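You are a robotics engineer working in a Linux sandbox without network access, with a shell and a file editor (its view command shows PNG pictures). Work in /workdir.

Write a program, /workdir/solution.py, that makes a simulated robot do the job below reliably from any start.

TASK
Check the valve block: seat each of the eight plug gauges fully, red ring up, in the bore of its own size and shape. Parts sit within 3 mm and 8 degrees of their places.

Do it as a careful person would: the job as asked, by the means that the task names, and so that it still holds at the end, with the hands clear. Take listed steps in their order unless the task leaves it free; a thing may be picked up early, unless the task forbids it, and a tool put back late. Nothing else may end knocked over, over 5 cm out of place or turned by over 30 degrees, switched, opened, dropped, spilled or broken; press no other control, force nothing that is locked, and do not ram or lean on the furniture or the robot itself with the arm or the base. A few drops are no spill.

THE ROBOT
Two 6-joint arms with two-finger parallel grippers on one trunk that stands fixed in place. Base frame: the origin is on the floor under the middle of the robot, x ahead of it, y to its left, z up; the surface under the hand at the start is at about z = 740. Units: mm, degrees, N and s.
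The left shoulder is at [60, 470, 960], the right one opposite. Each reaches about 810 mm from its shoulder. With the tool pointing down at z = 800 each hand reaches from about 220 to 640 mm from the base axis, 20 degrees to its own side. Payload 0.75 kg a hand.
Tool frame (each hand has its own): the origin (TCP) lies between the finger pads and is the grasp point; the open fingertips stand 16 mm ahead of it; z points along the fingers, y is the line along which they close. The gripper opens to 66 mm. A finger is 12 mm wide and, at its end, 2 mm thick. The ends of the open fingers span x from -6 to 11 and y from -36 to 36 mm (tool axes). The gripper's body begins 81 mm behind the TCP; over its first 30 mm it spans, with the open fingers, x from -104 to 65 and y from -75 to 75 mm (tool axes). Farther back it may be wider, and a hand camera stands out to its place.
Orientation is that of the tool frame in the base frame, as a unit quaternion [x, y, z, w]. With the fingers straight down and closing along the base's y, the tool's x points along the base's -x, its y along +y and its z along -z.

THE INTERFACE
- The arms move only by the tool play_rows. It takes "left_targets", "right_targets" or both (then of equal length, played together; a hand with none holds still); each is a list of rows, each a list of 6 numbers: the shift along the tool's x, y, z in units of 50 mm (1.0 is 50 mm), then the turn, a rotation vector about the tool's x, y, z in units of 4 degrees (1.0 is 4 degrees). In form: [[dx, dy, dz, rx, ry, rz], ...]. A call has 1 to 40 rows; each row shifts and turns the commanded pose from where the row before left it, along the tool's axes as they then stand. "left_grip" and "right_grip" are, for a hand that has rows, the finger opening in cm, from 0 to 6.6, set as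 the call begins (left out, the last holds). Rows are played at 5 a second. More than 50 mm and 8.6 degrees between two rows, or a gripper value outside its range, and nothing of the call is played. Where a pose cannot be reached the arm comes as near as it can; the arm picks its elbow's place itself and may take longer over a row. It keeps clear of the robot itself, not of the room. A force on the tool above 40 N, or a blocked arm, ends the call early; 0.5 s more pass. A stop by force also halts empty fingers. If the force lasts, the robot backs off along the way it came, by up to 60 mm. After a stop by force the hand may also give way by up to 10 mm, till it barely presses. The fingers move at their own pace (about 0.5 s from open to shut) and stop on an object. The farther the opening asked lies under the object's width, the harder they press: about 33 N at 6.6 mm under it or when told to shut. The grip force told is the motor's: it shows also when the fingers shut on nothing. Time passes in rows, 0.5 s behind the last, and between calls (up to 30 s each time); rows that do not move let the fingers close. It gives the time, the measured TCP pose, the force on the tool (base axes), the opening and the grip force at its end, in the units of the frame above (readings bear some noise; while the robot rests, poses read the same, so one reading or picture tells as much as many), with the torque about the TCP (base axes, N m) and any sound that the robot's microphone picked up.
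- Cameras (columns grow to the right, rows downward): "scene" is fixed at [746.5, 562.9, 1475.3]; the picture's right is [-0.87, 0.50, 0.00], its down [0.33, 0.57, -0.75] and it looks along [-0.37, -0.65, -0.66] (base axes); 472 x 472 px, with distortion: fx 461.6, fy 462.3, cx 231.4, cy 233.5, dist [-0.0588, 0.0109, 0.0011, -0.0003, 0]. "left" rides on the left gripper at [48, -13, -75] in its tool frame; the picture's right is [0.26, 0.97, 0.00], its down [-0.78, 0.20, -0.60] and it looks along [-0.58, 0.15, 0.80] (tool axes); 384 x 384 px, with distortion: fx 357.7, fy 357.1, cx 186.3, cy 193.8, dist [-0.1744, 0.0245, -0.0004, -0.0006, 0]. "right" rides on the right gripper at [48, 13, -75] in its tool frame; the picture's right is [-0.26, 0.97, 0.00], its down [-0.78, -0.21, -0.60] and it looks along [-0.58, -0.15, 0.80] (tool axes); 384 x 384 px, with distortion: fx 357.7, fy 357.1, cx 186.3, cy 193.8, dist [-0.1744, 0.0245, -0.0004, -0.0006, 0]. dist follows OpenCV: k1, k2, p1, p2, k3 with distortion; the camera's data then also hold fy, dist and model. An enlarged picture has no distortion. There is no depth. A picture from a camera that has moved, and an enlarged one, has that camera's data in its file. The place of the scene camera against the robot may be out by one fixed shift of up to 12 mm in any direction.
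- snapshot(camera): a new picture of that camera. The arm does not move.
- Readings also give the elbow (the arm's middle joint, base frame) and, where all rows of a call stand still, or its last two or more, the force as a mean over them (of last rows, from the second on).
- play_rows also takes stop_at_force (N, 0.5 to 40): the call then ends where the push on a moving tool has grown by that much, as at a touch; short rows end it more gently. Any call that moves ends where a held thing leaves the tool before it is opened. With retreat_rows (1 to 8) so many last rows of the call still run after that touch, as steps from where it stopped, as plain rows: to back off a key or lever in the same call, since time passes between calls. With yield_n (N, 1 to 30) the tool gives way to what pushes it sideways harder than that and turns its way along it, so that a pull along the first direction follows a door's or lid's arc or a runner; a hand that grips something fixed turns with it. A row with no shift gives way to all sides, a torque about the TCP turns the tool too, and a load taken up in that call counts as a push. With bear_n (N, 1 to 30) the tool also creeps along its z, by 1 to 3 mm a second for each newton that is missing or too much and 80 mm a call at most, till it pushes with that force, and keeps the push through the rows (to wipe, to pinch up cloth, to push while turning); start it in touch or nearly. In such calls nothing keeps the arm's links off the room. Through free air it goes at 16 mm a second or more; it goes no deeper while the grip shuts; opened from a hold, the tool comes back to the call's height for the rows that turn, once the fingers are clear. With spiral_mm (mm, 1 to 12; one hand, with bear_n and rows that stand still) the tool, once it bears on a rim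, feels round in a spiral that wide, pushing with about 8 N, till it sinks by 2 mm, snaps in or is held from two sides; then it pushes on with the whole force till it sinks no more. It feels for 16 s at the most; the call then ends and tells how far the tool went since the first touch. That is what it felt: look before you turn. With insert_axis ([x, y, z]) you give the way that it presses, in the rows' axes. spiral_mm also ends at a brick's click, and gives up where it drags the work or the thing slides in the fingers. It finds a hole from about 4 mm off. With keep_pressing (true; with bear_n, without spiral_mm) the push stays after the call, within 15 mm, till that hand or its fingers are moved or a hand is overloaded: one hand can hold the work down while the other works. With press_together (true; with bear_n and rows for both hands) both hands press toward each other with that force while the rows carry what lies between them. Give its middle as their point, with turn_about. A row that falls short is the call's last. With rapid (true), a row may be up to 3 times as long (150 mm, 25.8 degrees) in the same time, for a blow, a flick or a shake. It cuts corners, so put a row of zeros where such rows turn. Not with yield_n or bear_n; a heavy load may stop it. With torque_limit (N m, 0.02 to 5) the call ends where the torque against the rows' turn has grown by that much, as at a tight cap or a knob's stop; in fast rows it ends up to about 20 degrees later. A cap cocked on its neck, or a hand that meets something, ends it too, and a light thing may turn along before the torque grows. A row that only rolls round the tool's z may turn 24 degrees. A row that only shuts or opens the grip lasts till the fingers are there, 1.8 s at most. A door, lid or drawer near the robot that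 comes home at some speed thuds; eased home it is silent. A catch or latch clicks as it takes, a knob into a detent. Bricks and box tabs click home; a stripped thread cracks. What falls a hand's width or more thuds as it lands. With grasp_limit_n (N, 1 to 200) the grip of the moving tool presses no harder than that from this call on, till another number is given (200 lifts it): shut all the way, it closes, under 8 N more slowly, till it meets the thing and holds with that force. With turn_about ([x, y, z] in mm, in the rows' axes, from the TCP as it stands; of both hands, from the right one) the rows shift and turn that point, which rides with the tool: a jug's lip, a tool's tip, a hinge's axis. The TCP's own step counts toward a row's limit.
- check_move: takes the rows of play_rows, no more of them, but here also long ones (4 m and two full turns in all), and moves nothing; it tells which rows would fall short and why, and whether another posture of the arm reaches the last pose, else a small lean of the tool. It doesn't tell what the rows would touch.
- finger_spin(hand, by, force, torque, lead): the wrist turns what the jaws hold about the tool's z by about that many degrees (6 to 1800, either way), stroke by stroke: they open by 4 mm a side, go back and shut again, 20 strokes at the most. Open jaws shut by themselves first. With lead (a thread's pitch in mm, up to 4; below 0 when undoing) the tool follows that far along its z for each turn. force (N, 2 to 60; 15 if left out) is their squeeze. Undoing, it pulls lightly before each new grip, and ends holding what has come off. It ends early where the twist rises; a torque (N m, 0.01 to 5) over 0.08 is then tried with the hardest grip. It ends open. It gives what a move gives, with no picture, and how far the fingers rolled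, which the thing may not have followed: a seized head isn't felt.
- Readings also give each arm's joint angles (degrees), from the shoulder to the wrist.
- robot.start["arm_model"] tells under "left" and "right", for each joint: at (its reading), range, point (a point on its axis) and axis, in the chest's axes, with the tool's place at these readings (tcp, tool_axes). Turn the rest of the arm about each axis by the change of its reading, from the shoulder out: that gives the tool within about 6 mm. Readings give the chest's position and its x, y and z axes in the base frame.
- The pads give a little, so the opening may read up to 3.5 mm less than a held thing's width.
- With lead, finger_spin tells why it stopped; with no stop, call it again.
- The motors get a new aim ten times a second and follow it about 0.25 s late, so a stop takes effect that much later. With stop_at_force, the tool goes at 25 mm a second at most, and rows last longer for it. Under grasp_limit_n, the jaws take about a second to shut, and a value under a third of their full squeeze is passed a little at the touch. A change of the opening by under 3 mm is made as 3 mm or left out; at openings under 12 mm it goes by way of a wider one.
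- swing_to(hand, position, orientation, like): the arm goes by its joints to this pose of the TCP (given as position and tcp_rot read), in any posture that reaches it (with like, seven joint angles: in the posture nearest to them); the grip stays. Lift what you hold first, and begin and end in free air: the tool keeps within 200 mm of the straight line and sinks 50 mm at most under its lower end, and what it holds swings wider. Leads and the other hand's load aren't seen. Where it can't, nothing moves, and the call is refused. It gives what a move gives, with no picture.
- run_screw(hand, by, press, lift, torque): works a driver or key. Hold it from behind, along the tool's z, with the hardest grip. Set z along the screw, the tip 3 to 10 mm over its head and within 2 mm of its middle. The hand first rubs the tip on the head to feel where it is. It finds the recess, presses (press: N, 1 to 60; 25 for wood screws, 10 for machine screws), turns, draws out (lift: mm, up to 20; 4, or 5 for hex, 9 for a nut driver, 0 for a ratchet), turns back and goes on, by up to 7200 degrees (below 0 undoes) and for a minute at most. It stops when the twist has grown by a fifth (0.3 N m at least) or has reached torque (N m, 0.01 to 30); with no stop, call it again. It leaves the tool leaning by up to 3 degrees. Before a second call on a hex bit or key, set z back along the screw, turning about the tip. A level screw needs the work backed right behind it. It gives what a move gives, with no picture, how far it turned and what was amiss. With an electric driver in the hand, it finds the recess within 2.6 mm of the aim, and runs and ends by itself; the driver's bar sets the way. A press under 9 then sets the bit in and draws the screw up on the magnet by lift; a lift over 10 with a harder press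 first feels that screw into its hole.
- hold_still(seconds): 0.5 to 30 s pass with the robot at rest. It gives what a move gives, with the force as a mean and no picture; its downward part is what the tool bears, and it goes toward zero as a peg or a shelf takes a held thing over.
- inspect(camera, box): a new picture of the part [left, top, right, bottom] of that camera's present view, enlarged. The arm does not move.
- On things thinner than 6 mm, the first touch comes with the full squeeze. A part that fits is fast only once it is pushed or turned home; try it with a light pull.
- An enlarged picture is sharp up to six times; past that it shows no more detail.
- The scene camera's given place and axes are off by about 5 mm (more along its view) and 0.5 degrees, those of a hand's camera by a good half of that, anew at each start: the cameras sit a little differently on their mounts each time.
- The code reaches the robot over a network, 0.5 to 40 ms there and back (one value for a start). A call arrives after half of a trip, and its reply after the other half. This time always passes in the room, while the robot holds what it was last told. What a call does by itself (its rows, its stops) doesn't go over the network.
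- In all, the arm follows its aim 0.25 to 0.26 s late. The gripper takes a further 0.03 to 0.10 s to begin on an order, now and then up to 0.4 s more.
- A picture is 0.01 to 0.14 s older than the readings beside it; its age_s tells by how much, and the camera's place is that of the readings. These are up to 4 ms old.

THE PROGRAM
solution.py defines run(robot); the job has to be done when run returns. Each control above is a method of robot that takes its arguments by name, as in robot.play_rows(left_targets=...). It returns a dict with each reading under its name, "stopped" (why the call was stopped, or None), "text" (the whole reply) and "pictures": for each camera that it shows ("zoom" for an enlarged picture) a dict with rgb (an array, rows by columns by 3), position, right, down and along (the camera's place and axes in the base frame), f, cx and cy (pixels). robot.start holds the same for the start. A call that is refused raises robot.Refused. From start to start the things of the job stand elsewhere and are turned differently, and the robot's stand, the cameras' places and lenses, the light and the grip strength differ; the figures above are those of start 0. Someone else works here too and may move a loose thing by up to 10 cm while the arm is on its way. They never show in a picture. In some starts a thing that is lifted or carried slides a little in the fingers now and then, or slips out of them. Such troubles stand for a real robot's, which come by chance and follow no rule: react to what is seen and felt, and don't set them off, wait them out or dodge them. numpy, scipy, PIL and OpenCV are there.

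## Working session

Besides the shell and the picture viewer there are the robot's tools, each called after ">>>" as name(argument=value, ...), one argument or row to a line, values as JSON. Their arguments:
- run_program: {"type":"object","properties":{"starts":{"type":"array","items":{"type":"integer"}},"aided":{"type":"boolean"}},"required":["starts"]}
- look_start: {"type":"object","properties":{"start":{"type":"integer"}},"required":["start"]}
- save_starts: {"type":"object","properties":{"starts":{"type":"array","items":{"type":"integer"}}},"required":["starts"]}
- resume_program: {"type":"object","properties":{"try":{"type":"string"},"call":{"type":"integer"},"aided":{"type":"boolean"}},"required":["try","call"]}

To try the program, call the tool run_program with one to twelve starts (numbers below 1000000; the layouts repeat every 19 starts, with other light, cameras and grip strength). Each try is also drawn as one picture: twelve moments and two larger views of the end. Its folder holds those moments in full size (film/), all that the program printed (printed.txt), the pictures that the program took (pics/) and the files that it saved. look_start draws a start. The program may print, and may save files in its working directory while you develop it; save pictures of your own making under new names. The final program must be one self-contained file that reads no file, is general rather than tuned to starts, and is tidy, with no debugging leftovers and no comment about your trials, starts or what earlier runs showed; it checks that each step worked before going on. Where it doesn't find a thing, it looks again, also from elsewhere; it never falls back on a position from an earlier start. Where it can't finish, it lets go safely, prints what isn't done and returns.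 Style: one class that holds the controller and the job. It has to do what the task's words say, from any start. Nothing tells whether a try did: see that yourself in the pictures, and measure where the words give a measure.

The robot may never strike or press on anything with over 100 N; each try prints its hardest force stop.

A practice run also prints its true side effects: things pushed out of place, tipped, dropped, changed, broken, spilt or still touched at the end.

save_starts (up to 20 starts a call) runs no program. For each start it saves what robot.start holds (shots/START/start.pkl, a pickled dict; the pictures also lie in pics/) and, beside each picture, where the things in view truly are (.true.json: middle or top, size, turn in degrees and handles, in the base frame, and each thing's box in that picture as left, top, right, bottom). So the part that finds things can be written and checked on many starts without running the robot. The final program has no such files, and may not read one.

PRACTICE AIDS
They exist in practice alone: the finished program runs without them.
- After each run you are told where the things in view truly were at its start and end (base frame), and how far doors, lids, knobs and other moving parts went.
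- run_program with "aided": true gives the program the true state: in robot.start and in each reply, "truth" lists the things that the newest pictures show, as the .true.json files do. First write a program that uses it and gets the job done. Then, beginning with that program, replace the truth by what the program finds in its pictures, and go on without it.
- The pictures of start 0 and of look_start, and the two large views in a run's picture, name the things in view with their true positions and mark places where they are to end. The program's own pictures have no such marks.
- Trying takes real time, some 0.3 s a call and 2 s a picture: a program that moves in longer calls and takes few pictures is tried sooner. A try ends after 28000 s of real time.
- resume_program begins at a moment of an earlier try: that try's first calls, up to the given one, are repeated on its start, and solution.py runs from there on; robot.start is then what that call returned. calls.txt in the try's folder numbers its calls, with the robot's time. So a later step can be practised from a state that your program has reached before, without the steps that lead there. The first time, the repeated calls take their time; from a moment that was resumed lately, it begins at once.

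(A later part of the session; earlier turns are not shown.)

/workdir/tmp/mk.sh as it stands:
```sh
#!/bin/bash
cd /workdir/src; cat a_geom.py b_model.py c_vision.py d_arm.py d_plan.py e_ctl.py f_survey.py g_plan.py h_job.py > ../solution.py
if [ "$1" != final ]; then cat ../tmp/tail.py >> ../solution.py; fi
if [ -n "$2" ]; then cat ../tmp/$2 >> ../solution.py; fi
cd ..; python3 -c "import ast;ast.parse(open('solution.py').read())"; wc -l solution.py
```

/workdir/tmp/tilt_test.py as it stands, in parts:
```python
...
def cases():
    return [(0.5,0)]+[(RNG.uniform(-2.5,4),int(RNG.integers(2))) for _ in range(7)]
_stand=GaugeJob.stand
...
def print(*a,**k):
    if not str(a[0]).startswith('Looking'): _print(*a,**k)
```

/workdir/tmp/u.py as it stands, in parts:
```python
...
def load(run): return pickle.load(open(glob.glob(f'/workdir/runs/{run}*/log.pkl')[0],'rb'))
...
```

```bash
cd /workdir; cp tmp/final_a.py solution.py; cat > tmp/rs.py <<'E'
import pickle,glob,sys,numpy as np
R=[]
for run in sys.argv[1:]:
  for f in sorted(glob.glob(f'/workdir/runs/{run}*/res.pkl')):
    ref=np.nan
    for r in pickle.load(open(f,'rb')):
        if r['n']==0: ref=np.nan
        if r['after']<5: ref=r['free'][4]
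        r['tilt']=r['tip'][4]-np.nan_to_num(ref); r['ref']=ref; r['f']=f[14:25]; R.append(r)
print(len(R),'falls',sum(r['after']>=5 for r in R),'ref sd',np.nanstd([r['ref'] for r in R]),np.nanmean([r['ref'] for r in R]))
for v in sorted({r['v'] for r in R}):
  for away in (1,0):
    S=[r for r in R if r['v']==v and (abs(r['phi'])>90)==away]
    print('v',v,'flat away' if away else 'flat near',' '.join('%+d:%d/%d'%(b,sum(r['after']>=5 for r in S if round(r['tilt'])==b),sum(1 for r in S if round(r['tilt'])==b)) for b in range(-4,6)))
for r in R:
    if r['after']>=5: print(r['f'],r['call'],'n',r['n'],'v',r['v'],'tilt %.1f side %.1f ref %.1f true %s lean %.0f phi %.0f roll %.0f'%(r['tilt'],r['tip'][3],r['ref'],r['true'],r['lean'],r['phi'],r['roll']),r['F'])
E
python3 tmp/rs.py 063
```

```text
55 falls 22 ref sd 0.1721312220178819 0.05781000325890613
v 0 flat away -4:0/0 -3:0/0 -2:0/0 -1:0/0 +0:0/8 +1:3/5 +2:2/2 +3:0/0 +4:2/2 +5:0/0
v 0 flat near -4:0/0 -3:0/0 -2:1/1 -1:0/0 +0:0/10 +1:6/9 +2:3/3 +3:0/0 +4:1/1 +5:0/0
v 1 flat away -4:0/0 -3:0/0 -2:0/0 -1:0/1 +0:0/1 +1:0/0 +2:2/2 +3:1/1 +4:1/1 +5:0/0
v 1 flat near -4:0/0 -3:0/0 -2:0/1 -1:0/3 +0:0/1 +1:0/3 +2:0/0 +3:0/0 +4:0/0 +5:0/0
063_start86 113 n 2 v 0 tilt 2.0 side 0.1 ref 0.3 true 2 lean 56 phi 170 roll 8 [-2.6, -3.6, 5.1]
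063_start86 397 n 2 v 0 tilt 1.6 side -0.3 ref 0.0 true 2 lean 58 phi -10 roll -15 [-2.1, -2.8, 5.4]
063_start86 535 n 1 v 0 tilt 2.5 side -0.1 ref 0.2 true 2 lean 37 phi 175 roll 9 [1.0, 0.8, 3.2]
063_start86 937 n 1 v 0 tilt 1.1 side -0.0 ref 0.0 true 1 lean 37 phi -9 roll 14 [-1.4, -0.4, 3.2]
063_start88 110 n 2 v 1 tilt 2.0 side 0.3 ref 0.4 true 2 lean 45 phi -168 roll 59 [-7.4, 6.6, 3.6]
063_start88 503 n 2 v 1 tilt 3.3 side 0.2 ref 0.0 true 3 lean 38 phi -170 roll -30 [-3.2, 0.9, 4.0]
063_start88 867 n 1 v 0 tilt 4.1 side 0.2 ref -0.2 true 4 lean 38 phi 175 roll -47 [-1.9, 0.0, 6.0]
063_start90 86 n 1 v 1 tilt 3.6 side -0.3 ref 0.2 true 4 lean 37 phi -170 roll 50 [0.6, -1.0, 5.3]
063_start90 382 n 1 v 0 tilt 2.1 side 0.1 ref 0.1 true 2 lean 37 phi 0 roll -4 [-0.4, -0.5, 3.4]
063_start90 522 n 0 v 0 tilt 0.7 side -0.1 ref nan true 1 lean 37 phi -5 roll -23 [-4.0, 2.8, 3.1]
063_start90 664 n 1 v 0 tilt 3.8 side -0.1 ref -0.0 true 4 lean 37 phi -10 roll 26 [0.2, -0.9, 5.1]
063_start90 899 n 6 v 0 tilt -1.6 side 0.1 ref 0.1 true 2 lean 39 phi 10 roll -14 [-0.3, 0.9, 3.9]
063_start90 1028 n 0 v 0 tilt 0.9 side 0.1 ref nan true 1 lean 38 phi 173 roll -30 [0.5, -1.4, 4.3]
063_start91 70 n 0 v 0 tilt 0.8 side -0.0 ref nan true 1 lean 37 phi 0 roll -5 [0.2, 1.4, 3.8]
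063_start91 240 n 0 v 0 tilt 0.6 side -0.1 ref nan true 1 lean 57 phi 168 roll -66 [-5.5, -8.6, 6.3]
063_start92 138 n 1 v 0 tilt 4.1 side -0.2 ref 0.0 true 4 lean 45 phi -170 roll 37 [-6.0, -4.0, 7.1]
063_start92 474 n 3 v 0 tilt 1.6 side -0.0 ref -0.1 true 2 lean 35 phi -10 roll -18 [-2.6, -0.1, 2.5]
063_start92 761 n 2 v 0 tilt 0.8 side -0.1 ref -0.1 true 1 lean 57 phi -3 roll 49 [-5.7, 6.2, 2.9]
063_start92 972 n 4 v 0 tilt 0.7 side -0.1 ref -0.2 true 1 lean 36 phi -8 roll -18 [-2.7, 0.4, 4.2]
063_start94 87 n 1 v 0 tilt 1.2 side 0.1 ref 0.2 true 1 lean 37 phi -169 roll 42 [-2.4, 2.1, 4.0]
063_start94 435 n 1 v 1 tilt 2.3 side -0.0 ref 0.4 true 2 lean 37 phi -174 roll -52 [0.0, -0.1, 3.2]
063_start94 664 n 1 v 0 tilt 1.3 side -0.2 ref 0.0 true 2 lean 37 phi 10 roll 24 [-2.5, 4.6, 3.3]
```

```bash
cd /workdir/tmp; sed -i 's/return \[(0.5,0)\]+\[(RNG.uniform(-2.5,4),int(RNG.integers(2))) for _ in range(7)\]/return [(-.4,0)]+[(RNG.uniform(-2.0,.5),int(RNG.integers(2))) for _ in range(7)]/' tilt_test.py; grep -n "return \[(" tilt_test.py; ./mk.sh dev tilt_test.py; cat >> rs.py <<'E'
for v in sorted({r['v'] for r in R}):
  for away in (1,0):
    S=sorted([r for r in R if r['v']==v and (abs(r['phi'])>90)==away],key=lambda r:r['tilt'])
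    print('v',v,'away' if away else 'near',' '.join('%.1f%s'%(r['tilt'],'X' if r['after']>=5 else '') for r in S if r['tilt']<2))
print('tilt - bias: mean %.2f sd %.2f'%(np.mean([r['tip'][4]-r['bias'] for r in R]),np.std([r['tip'][4]-r['bias'] for r in R])))
E
```

```text
11:    return [(-.4,0)]+[(RNG.uniform(-2.0,.5),int(RNG.integers(2))) for _ in range(7)]
1755 solution.py
```

>>> run_program(
  starts=[92,86,88,90,94],
  aided=true,
)

```text
start 92: the program ran to its end; ended at 945 s after 1036 calls; force stops 0; side effects: none; picture: runs/064_start92/film.png
truly, at the start (base frame, mm): square plug gauge middle [286.0, 273.0, 781.0], turned -125.0 degrees; small round plug gauge middle [533.0, 346.0, 781.0], turned -65.0 degrees; triangle plug gauge middle [598.0, 91.0, 781.0], turned -58.0 degrees; large round plug gauge middle [530.0, 148.0, 781.0], turned 25.0 degrees; medium round plug gauge middle [367.0, -124.0, 781.0], turned 117.0 degrees; flat plug gauge middle [330.0, 53.0, 781.0], turned -134.0 degrees; hexagon plug gauge middle [644.0, 179.0, 781.0], turned -79.0 degrees; half round plug gauge middle [626.0, 31.0, 781.0], turned 62.0 degrees; gauge holder middle [458.0, 243.0, 748.0], turned -90.0 degrees; valve block middle [448.0, 88.0, 753.0], turned -90.0 degrees; brown mailer right inner wall middle [390.0, 470.0, 741.0], turned to 0.0 degrees (shut 90.0, open 0.0); gauge block case middle [553.0, 428.0, 752.0], turned -4.0 degrees; brown mailer right wall top middle [390.0, 497.0, 741.0], turned to 0.0 degrees (shut 90.0, open 0.0); brown mailer right outer wall middle [390.0, 525.0, 741.0], turned to -0.0 degrees (shut 90.0, open 0.0); brown mailer right front ear middle [314.0, 531.0, 741.0], turned to -0.0 degrees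 (shut 90.0, open 0.0); brown mailer right back ear middle [465.0, 531.0, 741.0], turned to 0.0 degrees (shut 90.0, open 0.0)
truly, at the end (base frame, mm): square plug gauge middle [286.0, 273.0, 781.0], turned -125.0 degrees; small round plug gauge middle [533.0, 346.0, 781.0], turned -65.0 degrees; triangle plug gauge middle [598.0, 91.0, 781.0], turned -58.0 degrees; large round plug gauge middle [530.0, 148.0, 781.0], turned 25.0 degrees; medium round plug gauge middle [367.0, -124.0, 781.0], turned 117.0 degrees; flat plug gauge middle [330.0, 53.0, 781.0], turned -134.0 degrees; hexagon plug gauge middle [644.0, 179.0, 781.0], turned -79.0 degrees; half round plug gauge middle [451.0, 326.0, 781.0], turned -101.0 degrees; brown mailer right front ear middle [314.0, 531.0, 741.0], turned to -0.0 degrees (shut 90.0, open 0.0); brown mailer right outer wall middle [390.0, 525.0, 741.0], turned to -0.0 degrees (shut 90.0, open 0.0); brown mailer front wall middle [313.0, 638.0, 741.0], turned to 0.0 degrees (shut 90.0, open 0.0); brown mailer right wall top middle [390.0, 497.0, 741.0], turned to 0.0 degrees (shut 90.0, open 0.0); brown mailer middle [390.0, 638.0, 741.0], turned -90.0 degrees; brown mailer right inner wall middle [390.0, 470.0, 741.0], turned to 0.0 degrees (shut 90.0, open 0.0); brown mailer right back ear middle [465.0, 531.0, 741.0], turned to 0.0 degrees (shut 90.0, open 0.0); brown mailer back wall middle [467.0, 638.0, 741.0], turned to -0.0 degrees (shut 90.0, open 0.0)
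truly, parts that move: brown mailer right inner wall turns from 90 (shut) to 0 (open) degrees: 0 at the start, 0 to 0 on the way, 0 at the end; brown mailer right wall top turns from 90 (shut) to 0 (open) degrees: 0 at the start, 0 to 0 on the way, 0 at the end; brown mailer right outer wall turns from 90 (shut) to 0 (open) degrees: -0 at the start, -0 to -0 on the way, -0 at the end; brown mailer right front ear turns from 90 (shut) to 0 (open) degrees: -0 at the start, -0 to -0 on the way, -0 at the end; brown mailer right back ear turns from 90 (shut) to 0 (open) degrees: 0 at the start, 0 to 0 on the way, 0 at the end; brown mailer front wall turns from 90 (shut) to 0 (open) degrees: 0 at the start, 0 to 0 on the way, 0 at the end; brown mailer back wall turns from 90 (shut) to 0 (open) degrees: -0 at the start, -0 to -0 on the way, -0 at the end; brown mailer right lid wing turns from 90 (shut) to 0 (open) degrees: 0 at the start, 0 to 0 on the way, 0 at the end
Not seated: triangle, half round, medium round, square, large round, flat, small round, hexagon
END t=945 c=1036 pictures 461 cpu 74

start 86: the program ran to its end; ended at 950 s after 1053 calls; force stops 0; side effects: none; picture: runs/064_start86/film.png
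truly, at the start (base frame, mm): square plug gauge middle [464.0, 103.0, 781.0], turned 14.0 degrees; small round plug gauge middle [298.0, -111.0, 781.0], turned 150.0 degrees; triangle plug gauge middle [564.0, -160.0, 781.0], turned -151.0 degrees; large round plug gauge middle [308.0, -5.0, 781.0], turned -23.0 degrees; medium round plug gauge middle [395.0, -315.0, 781.0], turned 163.0 degrees; flat plug gauge middle [531.0, -75.0, 781.0], turned 76.0 degrees; hexagon plug gauge middle [346.0, -146.0, 781.0], turned 76.0 degrees; half round plug gauge middle [633.0, -289.0, 781.0], turned -164.0 degrees; gauge holder middle [458.0, 43.0, 748.0], turned -90.0 degrees; gauge holder middle [458.0, -267.0, 748.0], turned -90.0 degrees; valve block middle [448.0, -112.0, 753.0], turned -90.0 degrees; brown mailer right inner wall middle [390.0, 270.0, 741.0], turned to 0.0 degrees (shut 90.0, open 0.0); brown mailer right wall top middle [390.0, 297.0, 741.0], turned to 0.0 degrees (shut 90.0, open 0.0); gauge block case middle [553.0, 228.0, 752.0], turned -4.0 degrees; brown mailer right outer wall middle [390.0, 325.0, 741.0], turned to -0.0 degrees (shut 90.0, open 0.0); brown mailer right front ear middle [314.0, 330.0, 741.0], turned to -0.0 degrees (shut 90.0, open 0.0)
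truly, at the end (base frame, mm): square plug gauge middle [464.0, 103.0, 781.0], turned 14.0 degrees; small round plug gauge middle [298.0, -111.0, 781.0], turned 150.0 degrees; triangle plug gauge middle [564.0, -160.0, 781.0], turned -151.0 degrees; large round plug gauge middle [308.0, -5.0, 781.0], turned -23.0 degrees; medium round plug gauge middle [395.0, -315.0, 781.0], turned 163.0 degrees; flat plug gauge middle [531.0, -75.0, 781.0], turned 76.0 degrees; hexagon plug gauge middle [346.0, -146.0, 781.0], turned 76.0 degrees; half round plug gauge middle [638.0, -315.0, 752.0], turned 179.0 degrees; brown mailer front wall middle [313.0, 438.0, 741.0], turned to 0.0 degrees (shut 90.0, open 0.0); brown mailer middle [390.0, 438.0, 741.0], turned -90.0 degrees; brown mailer back wall middle [467.0, 438.0, 741.0], turned to -0.0 degrees (shut 90.0, open 0.0); brown mailer right front ear middle [314.0, 330.0, 741.0], turned to -0.0 degrees (shut 90.0, open 0.0); brown mailer right outer wall middle [390.0, 325.0, 741.0], turned to -0.0 degrees (shut 90.0, open 0.0); brown mailer lid middle [542.0, 438.0, 741.0], turned to -0.0 degrees (shut 90.0, open 0.0); brown mailer right wall top middle [390.0, 297.0, 741.0], turned to 0.0 degrees (shut 90.0, open 0.0); brown mailer right back ear middle [466.0, 330.0, 741.0], turned to 0.0 degrees (shut 90.0, open 0.0)
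truly, parts that move: brown mailer right inner wall turns from 90 (shut) to 0 (open) degrees: 0 at the start, 0 to 0 on the way, 0 at the end; brown mailer right wall top turns from 90 (shut) to 0 (open) degrees: 0 at the start, 0 to 0 on the way, 0 at the end; brown mailer right outer wall turns from 90 (shut) to 0 (open) degrees: -0 at the start, -0 to -0 on the way, -0 at the end; brown mailer right front ear turns from 90 (shut) to 0 (open) degrees: -0 at the start, -0 to -0 on the way, -0 at the end; brown mailer front wall turns from 90 (shut) to 0 (open) degrees: 0 at the start, 0 to 0 on the way, 0 at the end; brown mailer back wall turns from 90 (shut) to 0 (open) degrees: -0 at the start, -0 to -0 on the way, -0 at the end; brown mailer lid turns from 90 (shut) to 0 (open) degrees: -0 at the start, -0 to -0 on the way, -0 at the end; brown mailer right back ear turns from 90 (shut) to 0 (open) degrees: 0 at the start, 0 to 0 on the way, 0 at the end
Not seated: triangle, half round, medium round, square, large round, flat, small round, hexagon
END t=947 c=1053 pictures 502 cpu 93

start 88: the program ran to its end; ended at 241 s after 280 calls; force stops 0; side effects: none; picture: runs/064_start88/film.png
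truly, at the start (base frame, mm): square plug gauge middle [371.0, 258.0, 781.0], turned 59.0 degrees; small round plug gauge middle [550.0, -14.0, 781.0], turned 92.0 degrees; triangle plug gauge middle [340.0, 6.0, 781.0], turned 82.0 degrees; large round plug gauge middle [591.0, 297.0, 781.0], turned 173.0 degrees; medium round plug gauge middle [616.0, 94.0, 781.0], turned -29.0 degrees; flat plug gauge middle [610.0, 38.0, 781.0], turned -81.0 degrees; hexagon plug gauge middle [325.0, -47.0, 781.0], turned 47.0 degrees; half round plug gauge middle [303.0, 147.0, 781.0], turned -123.0 degrees; gauge holder middle [458.0, 193.0, 748.0], turned -90.0 degrees; valve block middle [448.0, 38.0, 753.0], turned -90.0 degrees; brown mailer right inner wall middle [390.0, 420.0, 741.0], turned to 0.0 degrees (shut 90.0, open 0.0); brown mailer right wall top middle [390.0, 447.0, 741.0], turned to 0.0 degrees (shut 90.0, open 0.0); gauge block case middle [553.0, 378.0, 752.0], turned -4.0 degrees; gauge holder middle [458.0, -117.0, 748.0], turned -90.0 degrees; brown mailer right outer wall middle [390.0, 475.0, 741.0], turned to -0.0 degrees (shut 90.0, open 0.0); brown mailer right front ear middle [314.0, 480.0, 741.0], turned to -0.0 degrees (shut 90.0, open 0.0)
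truly, at the end (base frame, mm): square plug gauge middle [371.0, 258.0, 781.0], turned 59.0 degrees; small round plug gauge middle [550.0, -14.0, 781.0], turned 92.0 degrees; triangle plug gauge middle [340.0, 6.0, 781.0], turned 82.0 degrees; large round plug gauge middle [591.0, 297.0, 781.0], turned 173.0 degrees; medium round plug gauge middle [616.0, 95.0, 781.0], turned -29.0 degrees; flat plug gauge middle [644.0, 30.0, 752.0], turned -88.0 degrees; hexagon plug gauge middle [325.0, -47.0, 781.0], turned 47.0 degrees; half round plug gauge middle [598.0, 87.0, 752.0], turned 33.0 degrees; brown mailer front wall middle [313.0, 588.0, 741.0], turned to 0.0 degrees (shut 90.0, open 0.0); brown mailer middle [390.0, 588.0, 741.0], turned -90.0 degrees; brown mailer right front ear middle [314.0, 480.0, 741.0], turned to -0.0 degrees (shut 90.0, open 0.0); brown mailer left front ear middle [314.0, 696.0, 741.0], turned to -0.0 degrees (shut 90.0, open 0.0); brown mailer right outer wall middle [390.0, 475.0, 741.0], turned to -0.0 degrees (shut 90.0, open 0.0); brown mailer left outer wall middle [390.0, 701.0, 741.0], turned to -0.0 degrees (shut 90.0, open 0.0); brown mailer right wall top middle [390.0, 447.0, 741.0], turned to 0.0 degrees (shut 90.0, open 0.0); brown mailer back wall middle [467.0, 588.0, 741.0], turned to -0.0 degrees (shut 90.0, open 0.0)
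truly, parts that move: brown mailer right inner wall turns from 90 (shut) to 0 (open) degrees: 0 at the start, 0 to 0 on the way, 0 at the end; brown mailer right wall top turns from 90 (shut) to 0 (open) degrees: 0 at the start, 0 to 0 on the way, 0 at the end; brown mailer right outer wall turns from 90 (shut) to 0 (open) degrees: -0 at the start, -0 to -0 on the way, -0 at the end; brown mailer right front ear turns from 90 (shut) to 0 (open) degrees: -0 at the start, -0 to -0 on the way, -0 at the end; brown mailer front wall turns from 90 (shut) to 0 (open) degrees: 0 at the start, 0 to 0 on the way, 0 at the end; brown mailer left front ear turns from 90 (shut) to 0 (open) degrees: -0 at the start, -0 to -0 on the way, -0 at the end; brown mailer back wall turns from 90 (shut) to 0 (open) degrees: -0 at the start, -0 to -0 on the way, -0 at the end; brown mailer left outer wall turns from 90 (shut) to 0 (open) degrees: -0 at the start, -0 to -0 on the way, -0 at the end
Not seated: triangle, half round, medium round, square, large round, flat, small round, hexagon
END t=238 c=280 pictures 119 cpu 16

start 90: the program ran to its end; ended at 940 s after 1120 calls; force stops 0; side effects: none; picture: runs/064_start90/film.png
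truly, at the start (base frame, mm): square plug gauge middle [281.0, -90.0, 781.0], turned 97.0 degrees; small round plug gauge middle [348.0, 234.0, 781.0], turned -174.0 degrees; triangle plug gauge middle [610.0, 131.0, 781.0], turned 39.0 degrees; large round plug gauge middle [489.0, -13.0, 781.0], turned -174.0 degrees; medium round plug gauge middle [281.0, 16.0, 781.0], turned 41.0 degrees; flat plug gauge middle [618.0, -64.0, 781.0], turned -161.0 degrees; hexagon plug gauge middle [269.0, -226.0, 781.0], turned -147.0 degrees; half round plug gauge middle [561.0, 47.0, 781.0], turned 60.0 degrees; gauge holder middle [408.0, -167.0, 748.0], turned -90.0 degrees; valve block middle [398.0, -12.0, 753.0], turned -90.0 degrees; gauge holder middle [408.0, 143.0, 748.0], turned -90.0 degrees; brown mailer right inner wall middle [340.0, 370.0, 741.0], turned to 0.0 degrees (shut 90.0, open 0.0); vee block middle [713.0, -122.0, 757.0], turned -97.0 degrees
truly, at the end (base frame, mm): square plug gauge middle [281.0, -90.0, 781.0], turned 97.0 degrees; small round plug gauge middle [348.0, 234.0, 781.0], turned -174.0 degrees; triangle plug gauge middle [735.0, 143.0, 752.0], turned -154.0 degrees; large round plug gauge middle [489.0, -13.0, 781.0], turned -174.0 degrees; medium round plug gauge middle [281.0, 16.0, 781.0], turned 41.0 degrees; flat plug gauge middle [618.0, -64.0, 781.0], turned -161.0 degrees; hexagon plug gauge middle [269.0, -226.0, 781.0], turned -147.0 degrees; half round plug gauge middle [505.0, 55.0, 781.0], turned -141.0 degrees; brown mailer middle [340.0, 538.0, 741.0], turned -90.0 degrees; brown mailer right front ear middle [264.0, 431.0, 741.0], turned to -0.0 degrees (shut 90.0, open 0.0); brown mailer right outer wall middle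 [340.0, 425.0, 741.0], turned to -0.0 degrees (shut 90.0, open 0.0); brown mailer right wall top middle [340.0, 397.0, 741.0], turned to 0.0 degrees (shut 90.0, open 0.0); brown mailer lid middle [492.0, 538.0, 741.0], turned to -0.0 degrees (shut 90.0, open 0.0); brown mailer right inner wall middle [340.0, 370.0, 741.0], turned to 0.0 degrees (shut 90.0, open 0.0); brown mailer right lid wing middle [493.0, 444.0, 741.0], turned to 0.0 degrees (shut 90.0, open 0.0); brown mailer tuck flap middle [564.0, 538.0, 741.0], turned to -0.0 degrees (shut 90.0, open 0.0)
truly, parts that move: brown mailer right inner wall turns from 90 (shut) to 0 (open) degrees: 0 at the start, 0 to 0 on the way, 0 at the end; brown mailer right front ear turns from 90 (shut) to 0 (open) degrees: -0 at the start, -0 to -0 on the way, -0 at the end; brown mailer right outer wall turns from 90 (shut) to 0 (open) degrees: -0 at the start, -0 to -0 on the way, -0 at the end; brown mailer right wall top turns from 90 (shut) to 0 (open) degrees: 0 at the start, 0 to 0 on the way, 0 at the end; brown mailer lid turns from 90 (shut) to 0 (open) degrees: -0 at the start, -0 to -0 on the way, -0 at the end; brown mailer right lid wing turns from 90 (shut) to 0 (open) degrees: 0 at the start, 0 to 0 on the way, 0 at the end; brown mailer tuck flap turns from 90 (shut) to 0 (open) degrees: -0 at the start, -0 to -0 on the way, -0 at the end; brown mailer right back ear turns from 90 (shut) to 0 (open) degrees: 0 at the start, 0 to 0 on the way, 0 at the end
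Not seated: triangle, half round, medium round, square, large round, flat, small round, hexagon
END t=940 c=1120 pictures 461 cpu 61

start 94: the program ran to its end; ended at 960 s after 1076 calls; force stops 0; side effects: plug gauge medium round on the floor; picture: runs/064_start94/film.png
truly, at the start (base frame, mm): square plug gauge middle [472.0, 194.0, 781.0], turned -57.0 degrees; small round plug gauge middle [640.0, 25.0, 781.0], turned 45.0 degrees; triangle plug gauge middle [509.0, 1.0, 781.0], turned 177.0 degrees; large round plug gauge middle [574.0, 58.0, 781.0], turned -172.0 degrees; medium round plug gauge middle [265.0, -138.0, 781.0], turned -14.0 degrees; flat plug gauge middle [626.0, -165.0, 781.0], turned 158.0 degrees; hexagon plug gauge middle [508.0, -123.0, 781.0], turned -64.0 degrees; half round plug gauge middle [484.0, -59.0, 781.0], turned 50.0 degrees; gauge holder middle [408.0, 93.0, 748.0], turned -90.0 degrees; gauge holder middle [408.0, -217.0, 748.0], turned -90.0 degrees; valve block middle [398.0, -62.0, 753.0], turned -90.0 degrees; gauge block case middle [503.0, 278.0, 752.0], turned -4.0 degrees; brown mailer right inner wall middle [340.0, 320.0, 741.0], turned to 0.0 degrees (shut 90.0, open 0.0); brown mailer right wall top middle [340.0, 347.0, 741.0], turned to 0.0 degrees (shut 90.0, open 0.0); brown mailer right outer wall middle [340.0, 375.0, 741.0], turned to -0.0 degrees (shut 90.0, open 0.0); brown mailer right back ear middle [416.0, 381.0, 741.0], turned to 0.0 degrees (shut 90.0, open 0.0)
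truly, at the end (base frame, mm): square plug gauge middle [472.0, 194.0, 781.0], turned -57.0 degrees; small round plug gauge middle [640.0, 25.0, 781.0], turned 45.0 degrees; triangle plug gauge middle [509.0, 1.0, 781.0], turned 177.0 degrees; large round plug gauge middle [574.0, 58.0, 781.0], turned -172.0 degrees; flat plug gauge middle [626.0, -165.0, 781.0], turned 158.0 degrees; hexagon plug gauge middle [508.0, -123.0, 781.0], turned -64.0 degrees; half round plug gauge middle [560.0, -74.0, 781.0], turned 139.0 degrees; brown mailer front wall middle [263.0, 488.0, 741.0], turned to 0.0 degrees (shut 90.0, open 0.0); brown mailer middle [340.0, 488.0, 741.0], turned -90.0 degrees; brown mailer back wall middle [417.0, 488.0, 741.0], turned to -0.0 degrees (shut 90.0, open 0.0); brown mailer right front ear middle [264.0, 381.0, 741.0], turned to -0.0 degrees (shut 90.0, open 0.0); brown mailer right outer wall middle [340.0, 375.0, 741.0], turned to -0.0 degrees (shut 90.0, open 0.0); brown mailer lid middle [492.0, 488.0, 741.0], turned to -0.0 degrees (shut 90.0, open 0.0); brown mailer right back ear middle [416.0, 381.0, 741.0], turned to 0.0 degrees (shut 90.0, open 0.0); brown mailer right wall top middle [340.0, 347.0, 741.0], turned to 0.0 degrees (shut 90.0, open 0.0); brown mailer right inner wall middle [340.0, 320.0, 741.0], turned to 0.0 degrees (shut 90.0, open 0.0)
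truly, parts that move: brown mailer right inner wall turns from 90 (shut) to 0 (open) degrees: 0 at the start, 0 to 0 on the way, 0 at the end; brown mailer right wall top turns from 90 (shut) to 0 (open) degrees: 0 at the start, 0 to 0 on the way, 0 at the end; brown mailer right outer wall turns from 90 (shut) to 0 (open) degrees: -0 at the start, -0 to -0 on the way, -0 at the end; brown mailer right back ear turns from 90 (shut) to 0 (open) degrees: 0 at the start, 0 to 0 on the way, 0 at the end; brown mailer front wall turns from 90 (shut) to 0 (open) degrees: 0 at the start, 0 to 0 on the way, 0 at the end; brown mailer back wall turns from 90 (shut) to 0 (open) degrees: -0 at the start, -0 to -0 on the way, -0 at the end; brown mailer right front ear turns from 90 (shut) to 0 (open) degrees: -0 at the start, -0 to -0 on the way, -0 at the end; brown mailer lid turns from 90 (shut) to 0 (open) degrees: -0 at the start, -0 to -0 on the way, -0 at the end
Not seated: triangle, half round, medium round, square, large round, flat, small round, hexagon
END t=960 c=1076 pictures 450 cpu 57
```

```bash
cd /workdir; cp tmp/final_a.py solution.py; python3 tmp/rs.py 063 064 | grep -v ^063
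```

```text
177 falls 31 ref sd 0.25027410865975835 0.1867148208074619
v 0 flat away -4:0/0 -3:0/0 -2:1/7 -1:0/24 +0:2/25 +1:4/6 +2:2/2 +3:0/0 +4:2/2 +5:0/0
v 0 flat near -4:0/0 -3:0/0 -2:1/7 -1:0/6 +0:0/14 +1:6/9 +2:3/3 +3:0/0 +4:1/1 +5:0/0
v 1 flat away -4:0/0 -3:0/2 -2:0/9 -1:0/19 +0:4/15 +1:0/0 +2:2/2 +3:1/1 +4:1/1 +5:0/0
v 1 flat near -4:0/0 -3:0/0 -2:0/6 -1:1/8 +0:0/5 +1:0/3 +2:0/0 +3:0/0 +4:0/0 +5:0/0
064_start86 329 n 3 v 1 tilt 0.1 side 0.1 ref 0.2 true 0 lean 41 phi -173 roll 36 [-1.7, -0.2, 5.1]
064_start86 804 n 0 v 0 tilt -0.4 side 0.4 ref nan true 1 lean 37 phi -176 roll 35 [-1.4, 0.1, 3.9]
064_start88 260 n 1 v 1 tilt 0.1 side -0.1 ref 0.3 true 0 lean 36 phi -180 roll -25 [-0.1, -1.0, 4.0]
064_start90 284 n 3 v 0 tilt 0.9 side -0.2 ref -0.0 true 1 lean 35 phi 174 roll 1 [1.3, -0.1, 4.1]
064_start90 541 n 5 v 0 tilt -1.6 side -0.1 ref -0.0 true 2 lean 33 phi 173 roll -12 [1.4, -1.0, 3.8]
064_start92 240 n 7 v 0 tilt -0.2 side -0.1 ref 0.3 true 0 lean 37 phi -168 roll 9 [-0.2, -0.2, 3.4]
064_start92 613 n 5 v 1 tilt -1.4 side -0.3 ref 0.1 true 2 lean 42 phi 1 roll -25 [-1.0, -3.3, 3.7]
064_start94 105 n 2 v 1 tilt 0.2 side 0.0 ref 0.3 true 0 lean 34 phi -168 roll 24 [-0.6, -0.5, 4.6]
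064_start94 422 n 7 v 1 tilt -0.2 side 0.3 ref 0.0 true 1 lean 43 phi 168 roll 21 [-7.7, -8.1, 3.2]
v 0 away -2.2 -2.2 -2.2 -2.1 -1.8 -1.6 -1.6X -1.4 -1.4 -1.3 -1.3 -1.3 -1.3 -1.3 -1.3 -1.2 -1.2 -1.1 -1.1 -1.0 -1.0 -0.9 -0.9 -0.9 -0.8 -0.8 -0.8 -0.7 -0.7 -0.6 -0.6 -0.4 -0.4X -0.4 -0.4 -0.4 -0.3 -0.3 -0.3 -0.2 -0.2 -0.2X -0.2 -0.2 -0.2 -0.1 -0.1 -0.1 -0.0 -0.0 0.0 0.1 0.2 0.3 0.3 0.3 0.5 0.6X 0.6 0.9X 0.9X 1.2X
v 0 near -2.2 -2.1 -2.0 -1.6 -1.6X -1.5 -1.5 -1.3 -0.9 -0.8 -0.7 -0.7 -0.5 -0.5 -0.4 -0.2 -0.2 -0.2 -0.2 -0.1 0.0 0.2 0.3 0.3 0.4 0.4 0.4 0.5 0.7X 0.7X 0.7 0.8X 0.8X 0.9 1.1X 1.3X 1.6X 1.6X
v 1 away -2.9 -2.5 -2.4 -2.2 -2.1 -1.9 -1.8 -1.8 -1.7 -1.6 -1.6 -1.4 -1.4 -1.4 -1.3 -1.3 -1.2 -1.2 -1.1 -1.1 -1.1 -1.0 -0.8 -0.8 -0.8 -0.8 -0.8 -0.7 -0.7 -0.6 -0.5 -0.4 -0.4 -0.3 -0.2X -0.1 -0.1 -0.1 -0.1 -0.0 -0.0 0.1X 0.1X 0.2 0.2X
v 1 near -2.4 -2.3 -2.2 -2.1 -1.7 -1.6 -1.4X -1.2 -1.1 -0.9 -0.8 -0.6 -0.6 -0.5 -0.5 -0.4 -0.0 0.0 0.3 0.6 0.7 0.8
tilt - bias: mean 0.01 sd 0.24
```

```bash
cd /workdir; cmp solution.py tmp/final_a.py && echo same; wc -l solution.py; ls runs | tail -15; cat tmp/mk.sh; cat tmp/tilt_test.py
```

```text
same
1598 solution.py
059_start92
060_start92
061_start92
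062_start92
063_start86
063_start88
063_start90
063_start91
063_start92
063_start94
064_start86
064_start88
064_start90
064_start92
064_start94
#!/bin/bash
cd /workdir/src; cat a_geom.py b_model.py c_vision.py d_arm.py d_plan.py e_ctl.py f_survey.py g_plan.py h_job.py > ../solution.py
if [ "$1" != final ]; then cat ../tmp/tail.py >> ../solution.py; fi
if [ -n "$2" ]; then cat ../tmp/$2 >> ../solution.py; fi
cd ..; python3 -c "import ast;ast.parse(open('solution.py').read())"; wc -l solution.py

# ---- tilt window test
RNG=np.random.default_rng(int(time.time()*1000)%100000); CNT=[0]; RES=[]
def phi(h): return wrap(heading(h[:3,1])-90)   # hand's forward direction in the gauge's frame: 180 = flat side away from the hand
def true_tilt(s,arm):
    s.robot.truth.pop('half round',None); s.picture(arm); return s.robot.truth.get('half round',{}).get('tilt',90)
def release(s,arm,v):
    if v==1: s.ease_off(arm)
    return s.let_go(arm,OPEN_GAP+4)
def cases():
    return [(-.4,0)]+[(RNG.uniform(-2.0,.5),int(RNG.integers(2))) for _ in range(7)]
_stand=GaugeJob.stand
def stand(s,arm,pose):
    if arm.held.kind!='half round' or abs(np.cos(np.radians(phi(inv(arm.grip)))))<.9: return _stand(s,arm,pose)
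    bias=[0]
    def hand(height): return shift(0,0,height)@pose@frame(ry(bias[0]))@inv(arm.grip)
    def tip(): return log(inv(pose)@s.tool(arm)@arm.grip)
    s.travel(arm,hand(0)); s.glide(arm,hand(25)); s.measure_grip(arm); s.touch_down(arm,hand(0)); s.measure_grip(arm); table=tip()[2]
    ref=None; cs=cases()
    for n,(bias[0],v) in enumerate(cs):
        for _ in range(3):
            s.stroke(arm,hand(table+2.5)); s.measure_grip(arm); s.push(arm,tip()[2]-table+1); s.measure_grip(arm)
            if abs(tip()[3])<1.5 and tip()[2]<table+1.2: break
        t=tip(); h=inv(arm.grip); tt_=true_tilt(s,arm); F=s.reading[arm.name+'_force']
        g=release(s,arm,v); s.take_reading(s.robot.hold_still(seconds=.6)); after=true_tilt(s,arm); CNT[0]+=1
        free=np.full(6,np.nan)
        if after<5:
            arm.held=g; arm.grip=inv(s.tool(arm))@g.pose; s.measure_grip(arm); free=tip(); arm.held=None; g.pose=s.tool(arm)@arm.grip
        RES.append(dict(series=id(cs)%100000+int(s.reading['t']*0),n=n,bias=bias[0],v=v,tip=t,free=free,true=tt_,after=after,lean=leaning(h),phi=phi(h),roll=arm.q[3],arm=arm.name,F=F,call=NP[0]+NP[1],table=table))
        pickle.dump(RES,open('res.pkl','wb'))
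        if after>=5: raise RuntimeError('fell')
        if n<len(cs)-1:
            s.set_gap(arm,0); arm.held,arm.grip,g.pose=g,inv(s.tool(arm))@g.pose,None; s.measure_grip(arm)
    g.pose,g.doubt=frame(rz(heading(g.pose[:3,0])),[*g.pose[:2,3],TABLE]),[5,5,0,0,0,20]
    s.look_at_gauge(arm,g,5); s.rise(arm)
GaugeJob.stand=stand
def advance(s):
    arm=s.holder()
    if CNT[0]>=45 or s.reading['t']>900: return True
    if arm:
        g=arm.held; s.park(s.arms[arm.side<0]); s.rise(arm); s.measure_grip(arm); hands=spun([inv(arm.grip)]); opts=[]
        for spot,t in s.spots:
            if room(spot[None,None],s.posts(g)[3:])[0]<30 or t>2: continue
            c=effort(arm,shift(*spot)@hands,OPEN_GAP,s.posts(g),s.table)[0]; rad=heading(spot-arm.shoulder)
            opts+=[(c[k]+RNG.uniform(0,6)+6*np.sin(np.radians(5*k-rad))**2-min(space_at(s.table,spot[None])[0],70)/10,shift(*spot)@TURNS[k]) for k in range(0,72,2) if c[k]<12]
        if not opts or abs(leaning(inv(arm.grip)))>75: return s.put_down(arm)
        return s.stand(arm,min(opts,key=lambda o:o[0])[1])
    g=[g for g in s.gauges if g.kind=='half round' or not upright(g.pose)]
    if not g: return True
    g=g[0]
    if upright(g.pose):
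        hands=STANDING_GRASPS; c=np.array([s.pick_costs(a,hands,g.pose,s.posts(g)) for a in s.arms])
        ph=np.degrees(np.arctan2(hands[...,1,1],hands[...,0,1]))-90
        c=c+RNG.uniform(0,6,c.shape)+20*(leaning(hands)<35)+3*(leaning(hands)>58)+25*(np.abs(np.cos(np.radians(ph)))<.97)
    else:
        al=s.gauges; ch=None
        for o in al: o.was,o.seated=o.seated,o is not g
        try: ch=s.choose()
        finally:
            for o in al: o.seated=o.was
        return ch[0](*ch[1:]) if ch else True
    if not np.isfinite(c.min()): return True
    i,j,k=np.unravel_index(c.argmin(),c.shape); return s.pick(s.arms[i],g,hands[j,k],opening(g.pose))
GaugeJob.advance=advance
_print=print
def print(*a,**k):
    if not str(a[0]).startswith('Looking'): _print(*a,**k)
```

```bash
cd /workdir; cat src/h_job.py
```

```text
    # ------------------------------------------------------------ handling

    def approach(self, arm, gauge, hand, gap):
        """Bring the tool close above this pose in a gauge's frame; tells whether the plan still holds after a closer look."""
        self.park(self.arms[arm.side < 0])
        self.locate(arm)
        kind, planned = gauge.kind, gauge.pose
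        arm.failed.append(planned @ hand)
        points = apply(planned, box(22, 22, 20, LENGTH))
        self.travel(arm, self.viewpoint(arm, points, np.ones(8), planned @ hand, gauge), OPEN_GAP)
        self.look_at_gauge(arm, gauge, 18, naming=True)
        change = log(inv(planned) @ gauge.pose)
        if gauge.kind != kind or np.linalg.norm(change[:3]) > 15 or np.linalg.norm(change[3:]) > 12:
            arm.failed.pop()
            return False
        self.travel(arm, gauge.pose @ hand)
        self.check_scene()
        self.glide(arm, shift(0, 0, 42) @ gauge.pose @ hand)
        self.look_at_gauge(arm, gauge, 8)
        if gap != OPEN_GAP:
            self.set_gap(arm, gap)
        return True

    def reach(self, arm, gauge, hand):
        """Lower the open fingers round a gauge; beside a lying one, the table may stop them a little short."""
        self.glide(arm, gauge.pose @ hand, 8, free=upright(gauge.pose))
        self.look_at_gauge(arm, gauge, 5)
        for strokes in range(4):
            miss = np.linalg.norm((self.tool(arm) - gauge.pose @ hand)[:3, 3] * [1, 1, 0.6])
            if miss < 1.8 + 0.5 * strokes:
                return
            if strokes == 3 or (strokes and miss > 6):
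                break
            self.stroke(arm, gauge.pose @ hand)
        arm.trim = np.zeros(6)
        if upright(gauge.pose) or miss > 9:
            raise RuntimeError("the hand doesn't get to the gauge")

    def drag(self, arm, gauge, hand, gap):
        """Draw a lying gauge over the table, with the fingers shut on one of its ends or pressed astride its handle."""
        if not self.approach(arm, gauge, hand, gap):
            return
        step = self.drag_step(arm, gauge, hand, gap)
        if gap == DRAG_GAP:
            tool = shift(0, 0, -10) @ gauge.pose @ hand
            self.stroke(arm, shift(0, 0, 14) @ tool)
            self.push(arm, (self.tool(arm) - tool)[2, 3])
        else:
            self.reach(arm, gauge, hand)
            self.set_gap(arm, 0)
            tool = shift(0, 0, 2) @ self.tool(arm)
        self.glide(arm, step @ tool, 4, free=False)
        self.set_gap(arm, gap)
        self.survey()

    def pick(self, arm, gauge, hand, gap):
        """Take a gauge with the tool at this pose in the gauge's frame, and lift it."""
        if not self.approach(arm, gauge, hand, gap):
            return
        self.reach(arm, gauge, hand)
        self.set_gap(arm, 0)
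        if not 19 < arm.gap < 25:
            raise RuntimeError("the fingers didn't close on the handle")
        arm.failed.pop()
        if upright(gauge.pose) and not gauge.doubt[2]:
            self.spots.append((gauge.pose[:3, 3], 1.0))
        arm.held, arm.grip, gauge.pose, gauge.misses = gauge, inv(self.tool(arm)) @ gauge.pose, None, 0
        self.rise(arm)

    def let_go(self, arm, gap):
        gauge, arm.held = arm.held, None
        gauge.pose = self.tool(arm) @ arm.grip
        self.set_gap(arm, gap)
        return gauge

    def ease_off(self, arm):
        """Slacken the grip by steps, so that a standing gauge settles on its foot while the fingers still steady it."""
        for squeeze in (10, 4, 1):
            self.send_rows(arm, [arm.aim] * 3, 0, squeeze)
        self.send_rows(arm, [arm.aim] * 3, 2 * RADIUS + 3.5)

    def deliver(self, arm):
        """Seat the held gauge if this grip is fit for that, else put it on the table for a better one."""
        gauge = arm.held
        self.park(self.arms[arm.side < 0])
        self.rise(arm)
        if gauge.misses > 3:
            return self.put_down(arm)
        self.measure_grip(arm)
        hands, cost = spun([inv(arm.grip)]), np.inf
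        if gauge.kind and gauge.misses < 2:
            cost, turn = (values[0, 0] for values in self.seat_costs(arm, gauge, hands, self.posts(gauge)))
        if cost > DETOUR:
            detour, pose = (values[0, 0] for values in self.stand_costs(arm, gauge, hands))
            if detour < cost and (detour < RELAY + 10 or abs(leaning(inv(arm.grip))) < 75):
                return self.stand(arm, pose)
        return self.seat(arm, turn) if np.isfinite(cost) else self.put_down(arm)

    def touch_down(self, arm, tool):
        """Lower the held gauge towards this pose of the tool, and on until the table holds it back."""
        self.stroke(arm, shift(0, 0, 7) @ tool)
        for depth in (-4, -9, -14):
            self.glide(arm, shift(0, 0, depth) @ tool, 3, free=False)
            if (self.tool(arm) - tool)[2, 3] > depth + 2.5:
                return
        raise RuntimeError("the gauge finds no table")

    def put_down(self, arm):
        """Lower the held gauge to a bare spot and let go: level if it is held across the fingers, else as the grip allows."""
        pose = self.lay_pose(arm) if abs(leaning(inv(arm.grip))) > 45 else None
        tool = self.rest_pose(arm) if pose is None else pose @ inv(arm.grip)
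        arm.failed.append(tool)
        self.travel(arm, tool)
        self.glide(arm, shift(0, 0, 25) @ tool)
        self.touch_down(arm, tool)
        tool[2, 3] = self.tool(arm)[2, 3]
        self.stroke(arm, shift(0, 0, 4) @ tool)
        self.push(arm, (self.tool(arm) - tool)[2, 3] + 2)
        self.let_go(arm, OPEN_GAP)
        arm.failed.pop()
        self.survey()

    def stand(self, arm, pose):
        """Feel for the table with the gauge's tip, then set the gauge down squarely at that height."""
        def hand(height):
            return shift(0, 0, height) @ pose @ inv(arm.grip)

        def tip():
            return log(inv(pose) @ self.tool(arm) @ arm.grip)

        arm.failed.append(hand(0))
        self.travel(arm, hand(0))
        self.check_scene()
        self.glide(arm, hand(25))
        self.measure_grip(arm)
        self.touch_down(arm, hand(0))
        self.measure_grip(arm)
        table = tip()[2]
        if table > 7:
            raise RuntimeError("something is in the way of the gauge")
        for _ in range(4):
            self.stroke(arm, hand(table + 2.5))
            self.measure_grip(arm)
            self.push(arm, tip()[2] - table + 1)
            self.measure_grip(arm)
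            if np.linalg.norm(tip()[3:5]) < 1.5 and tip()[2] < table + 1.2:
                break
        self.ease_off(arm)
        gauge = self.let_go(arm, OPEN_GAP + 4)
        arm.failed.pop()
        gauge.pose, gauge.doubt = frame(rz(heading(gauge.pose[:3, 0])), [*gauge.pose[:2, 3], TABLE]), [5, 5, 0, 0, 0, 20]
        self.look_at_gauge(arm, gauge, 5)
        self.rise(arm)
        if not gauge.kind:
            self.survey()

    def seat(self, arm, turn):
        """Put the held gauge into its bore, lifting and aiming again while its tip meets the top, and let go once it is in."""
        gauge = arm.held
        bore = bore_pose(gauge.kind) @ turn

        def hand(height, x=0, y=0):
            return self.block.pose @ bore @ shift(x, y, height) @ inv(arm.grip)

        def tip():
            return log(inv(self.block.pose @ bore) @ self.tool(arm) @ arm.grip)

        self.view_block(arm, hand(0), gauge.kind)
        self.travel(arm, hand(0))
        self.measure_grip(arm)
        self.glide(arm, hand(24))
        self.stroke(arm, hand(7))
        for x, y in [(0, 0)] * 2 + list(polygon(4, 0.8)):
            self.look_at_block(arm, bore)
            for _ in range(4):
                self.stroke(arm, hand(2.5, x, y))
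                if np.hypot(*(tip()[:2] - [x, y])) < 0.7 and tip()[2] < 4.5:
                    break
            self.push(arm, tip()[2] + 5)
            self.measure_grip(arm)
            if tip()[2] < -2.5:
                self.glide(arm, hand(-BORE_DEPTH - 1, x, y), 3, free=False)
                self.measure_grip(arm)
                if tip()[2] < 4 - BORE_DEPTH:
                    break
            self.glide(arm, shift(0, 0, 7 - tip()[2]) @ self.tool(arm), 5, free=False)
        else:
            gauge.misses += 1
            self.rise(arm)
            return
        self.let_go(arm, RELEASE_GAP)
        gauge.pose = self.seat_pose(gauge.kind) @ turn
        gauge.seated = self.sits(arm, gauge)
        self.rise(arm)
        if not gauge.seated:
            raise RuntimeError("the gauge isn't down in its bore")

    # ------------------------------------------------------------ the whole job

    def holder(self):
        return next((arm for arm in self.arms if arm.held), None)

    def begin(self):
        self.survey()
        for arm in self.arms:
            self.locate(arm)
        return True

    def recover(self):
        """After a setback, feel whether a held gauge is still in the fingers, let go of anything else, and map the table anew."""
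        for arm in self.arms:
            if arm.held:
                arm.held.misses += 1
                self.set_gap(arm, 0)
            elif self.reading[arm.name + "_gripper_force"] > 4:
                self.set_gap(arm, LYING_GAP)
        self.survey()

    def advance(self):
        """Do the next step; gives True once even a new survey shows nothing more that can be done."""
        if self.holder():
            return self.deliver(self.holder())
        choice = self.choose()
        if not choice:
            self.survey()
            choice = self.choose()
        return choice[0](*choice[1:]) if choice else True

    def finish(self):
        """Put down what is still held and take the hands away."""
        if self.holder():
            self.put_down(self.holder())
        for arm in self.arms:
            self.park(arm)
        return True

    def repeat(self, step, limit):
        """Go on with a step until it tells that it is through, with a recovery after each setback."""
        failures = 0
        for _ in range(limit):
            try:
                if self.recover() if failures else step():
                    return
                failures = 0
            except (RuntimeError, self.robot.Refused) as setback:
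                print("Looking again:", setback)
                self.setbacks, failures = self.setbacks + 1, failures + 1
                if failures > 4:
                    return

    def run(self):
        self.repeat(self.begin, 6)
        self.repeat(self.advance, 100)
        self.repeat(self.finish, 5)
        missing = [kind for kind in BORES if kind not in self.filled()]
        print("Not seated: " + ", ".join(missing) if missing else "All eight gauges are seated.")


def run(robot):
    GaugeJob(robot).run()
```

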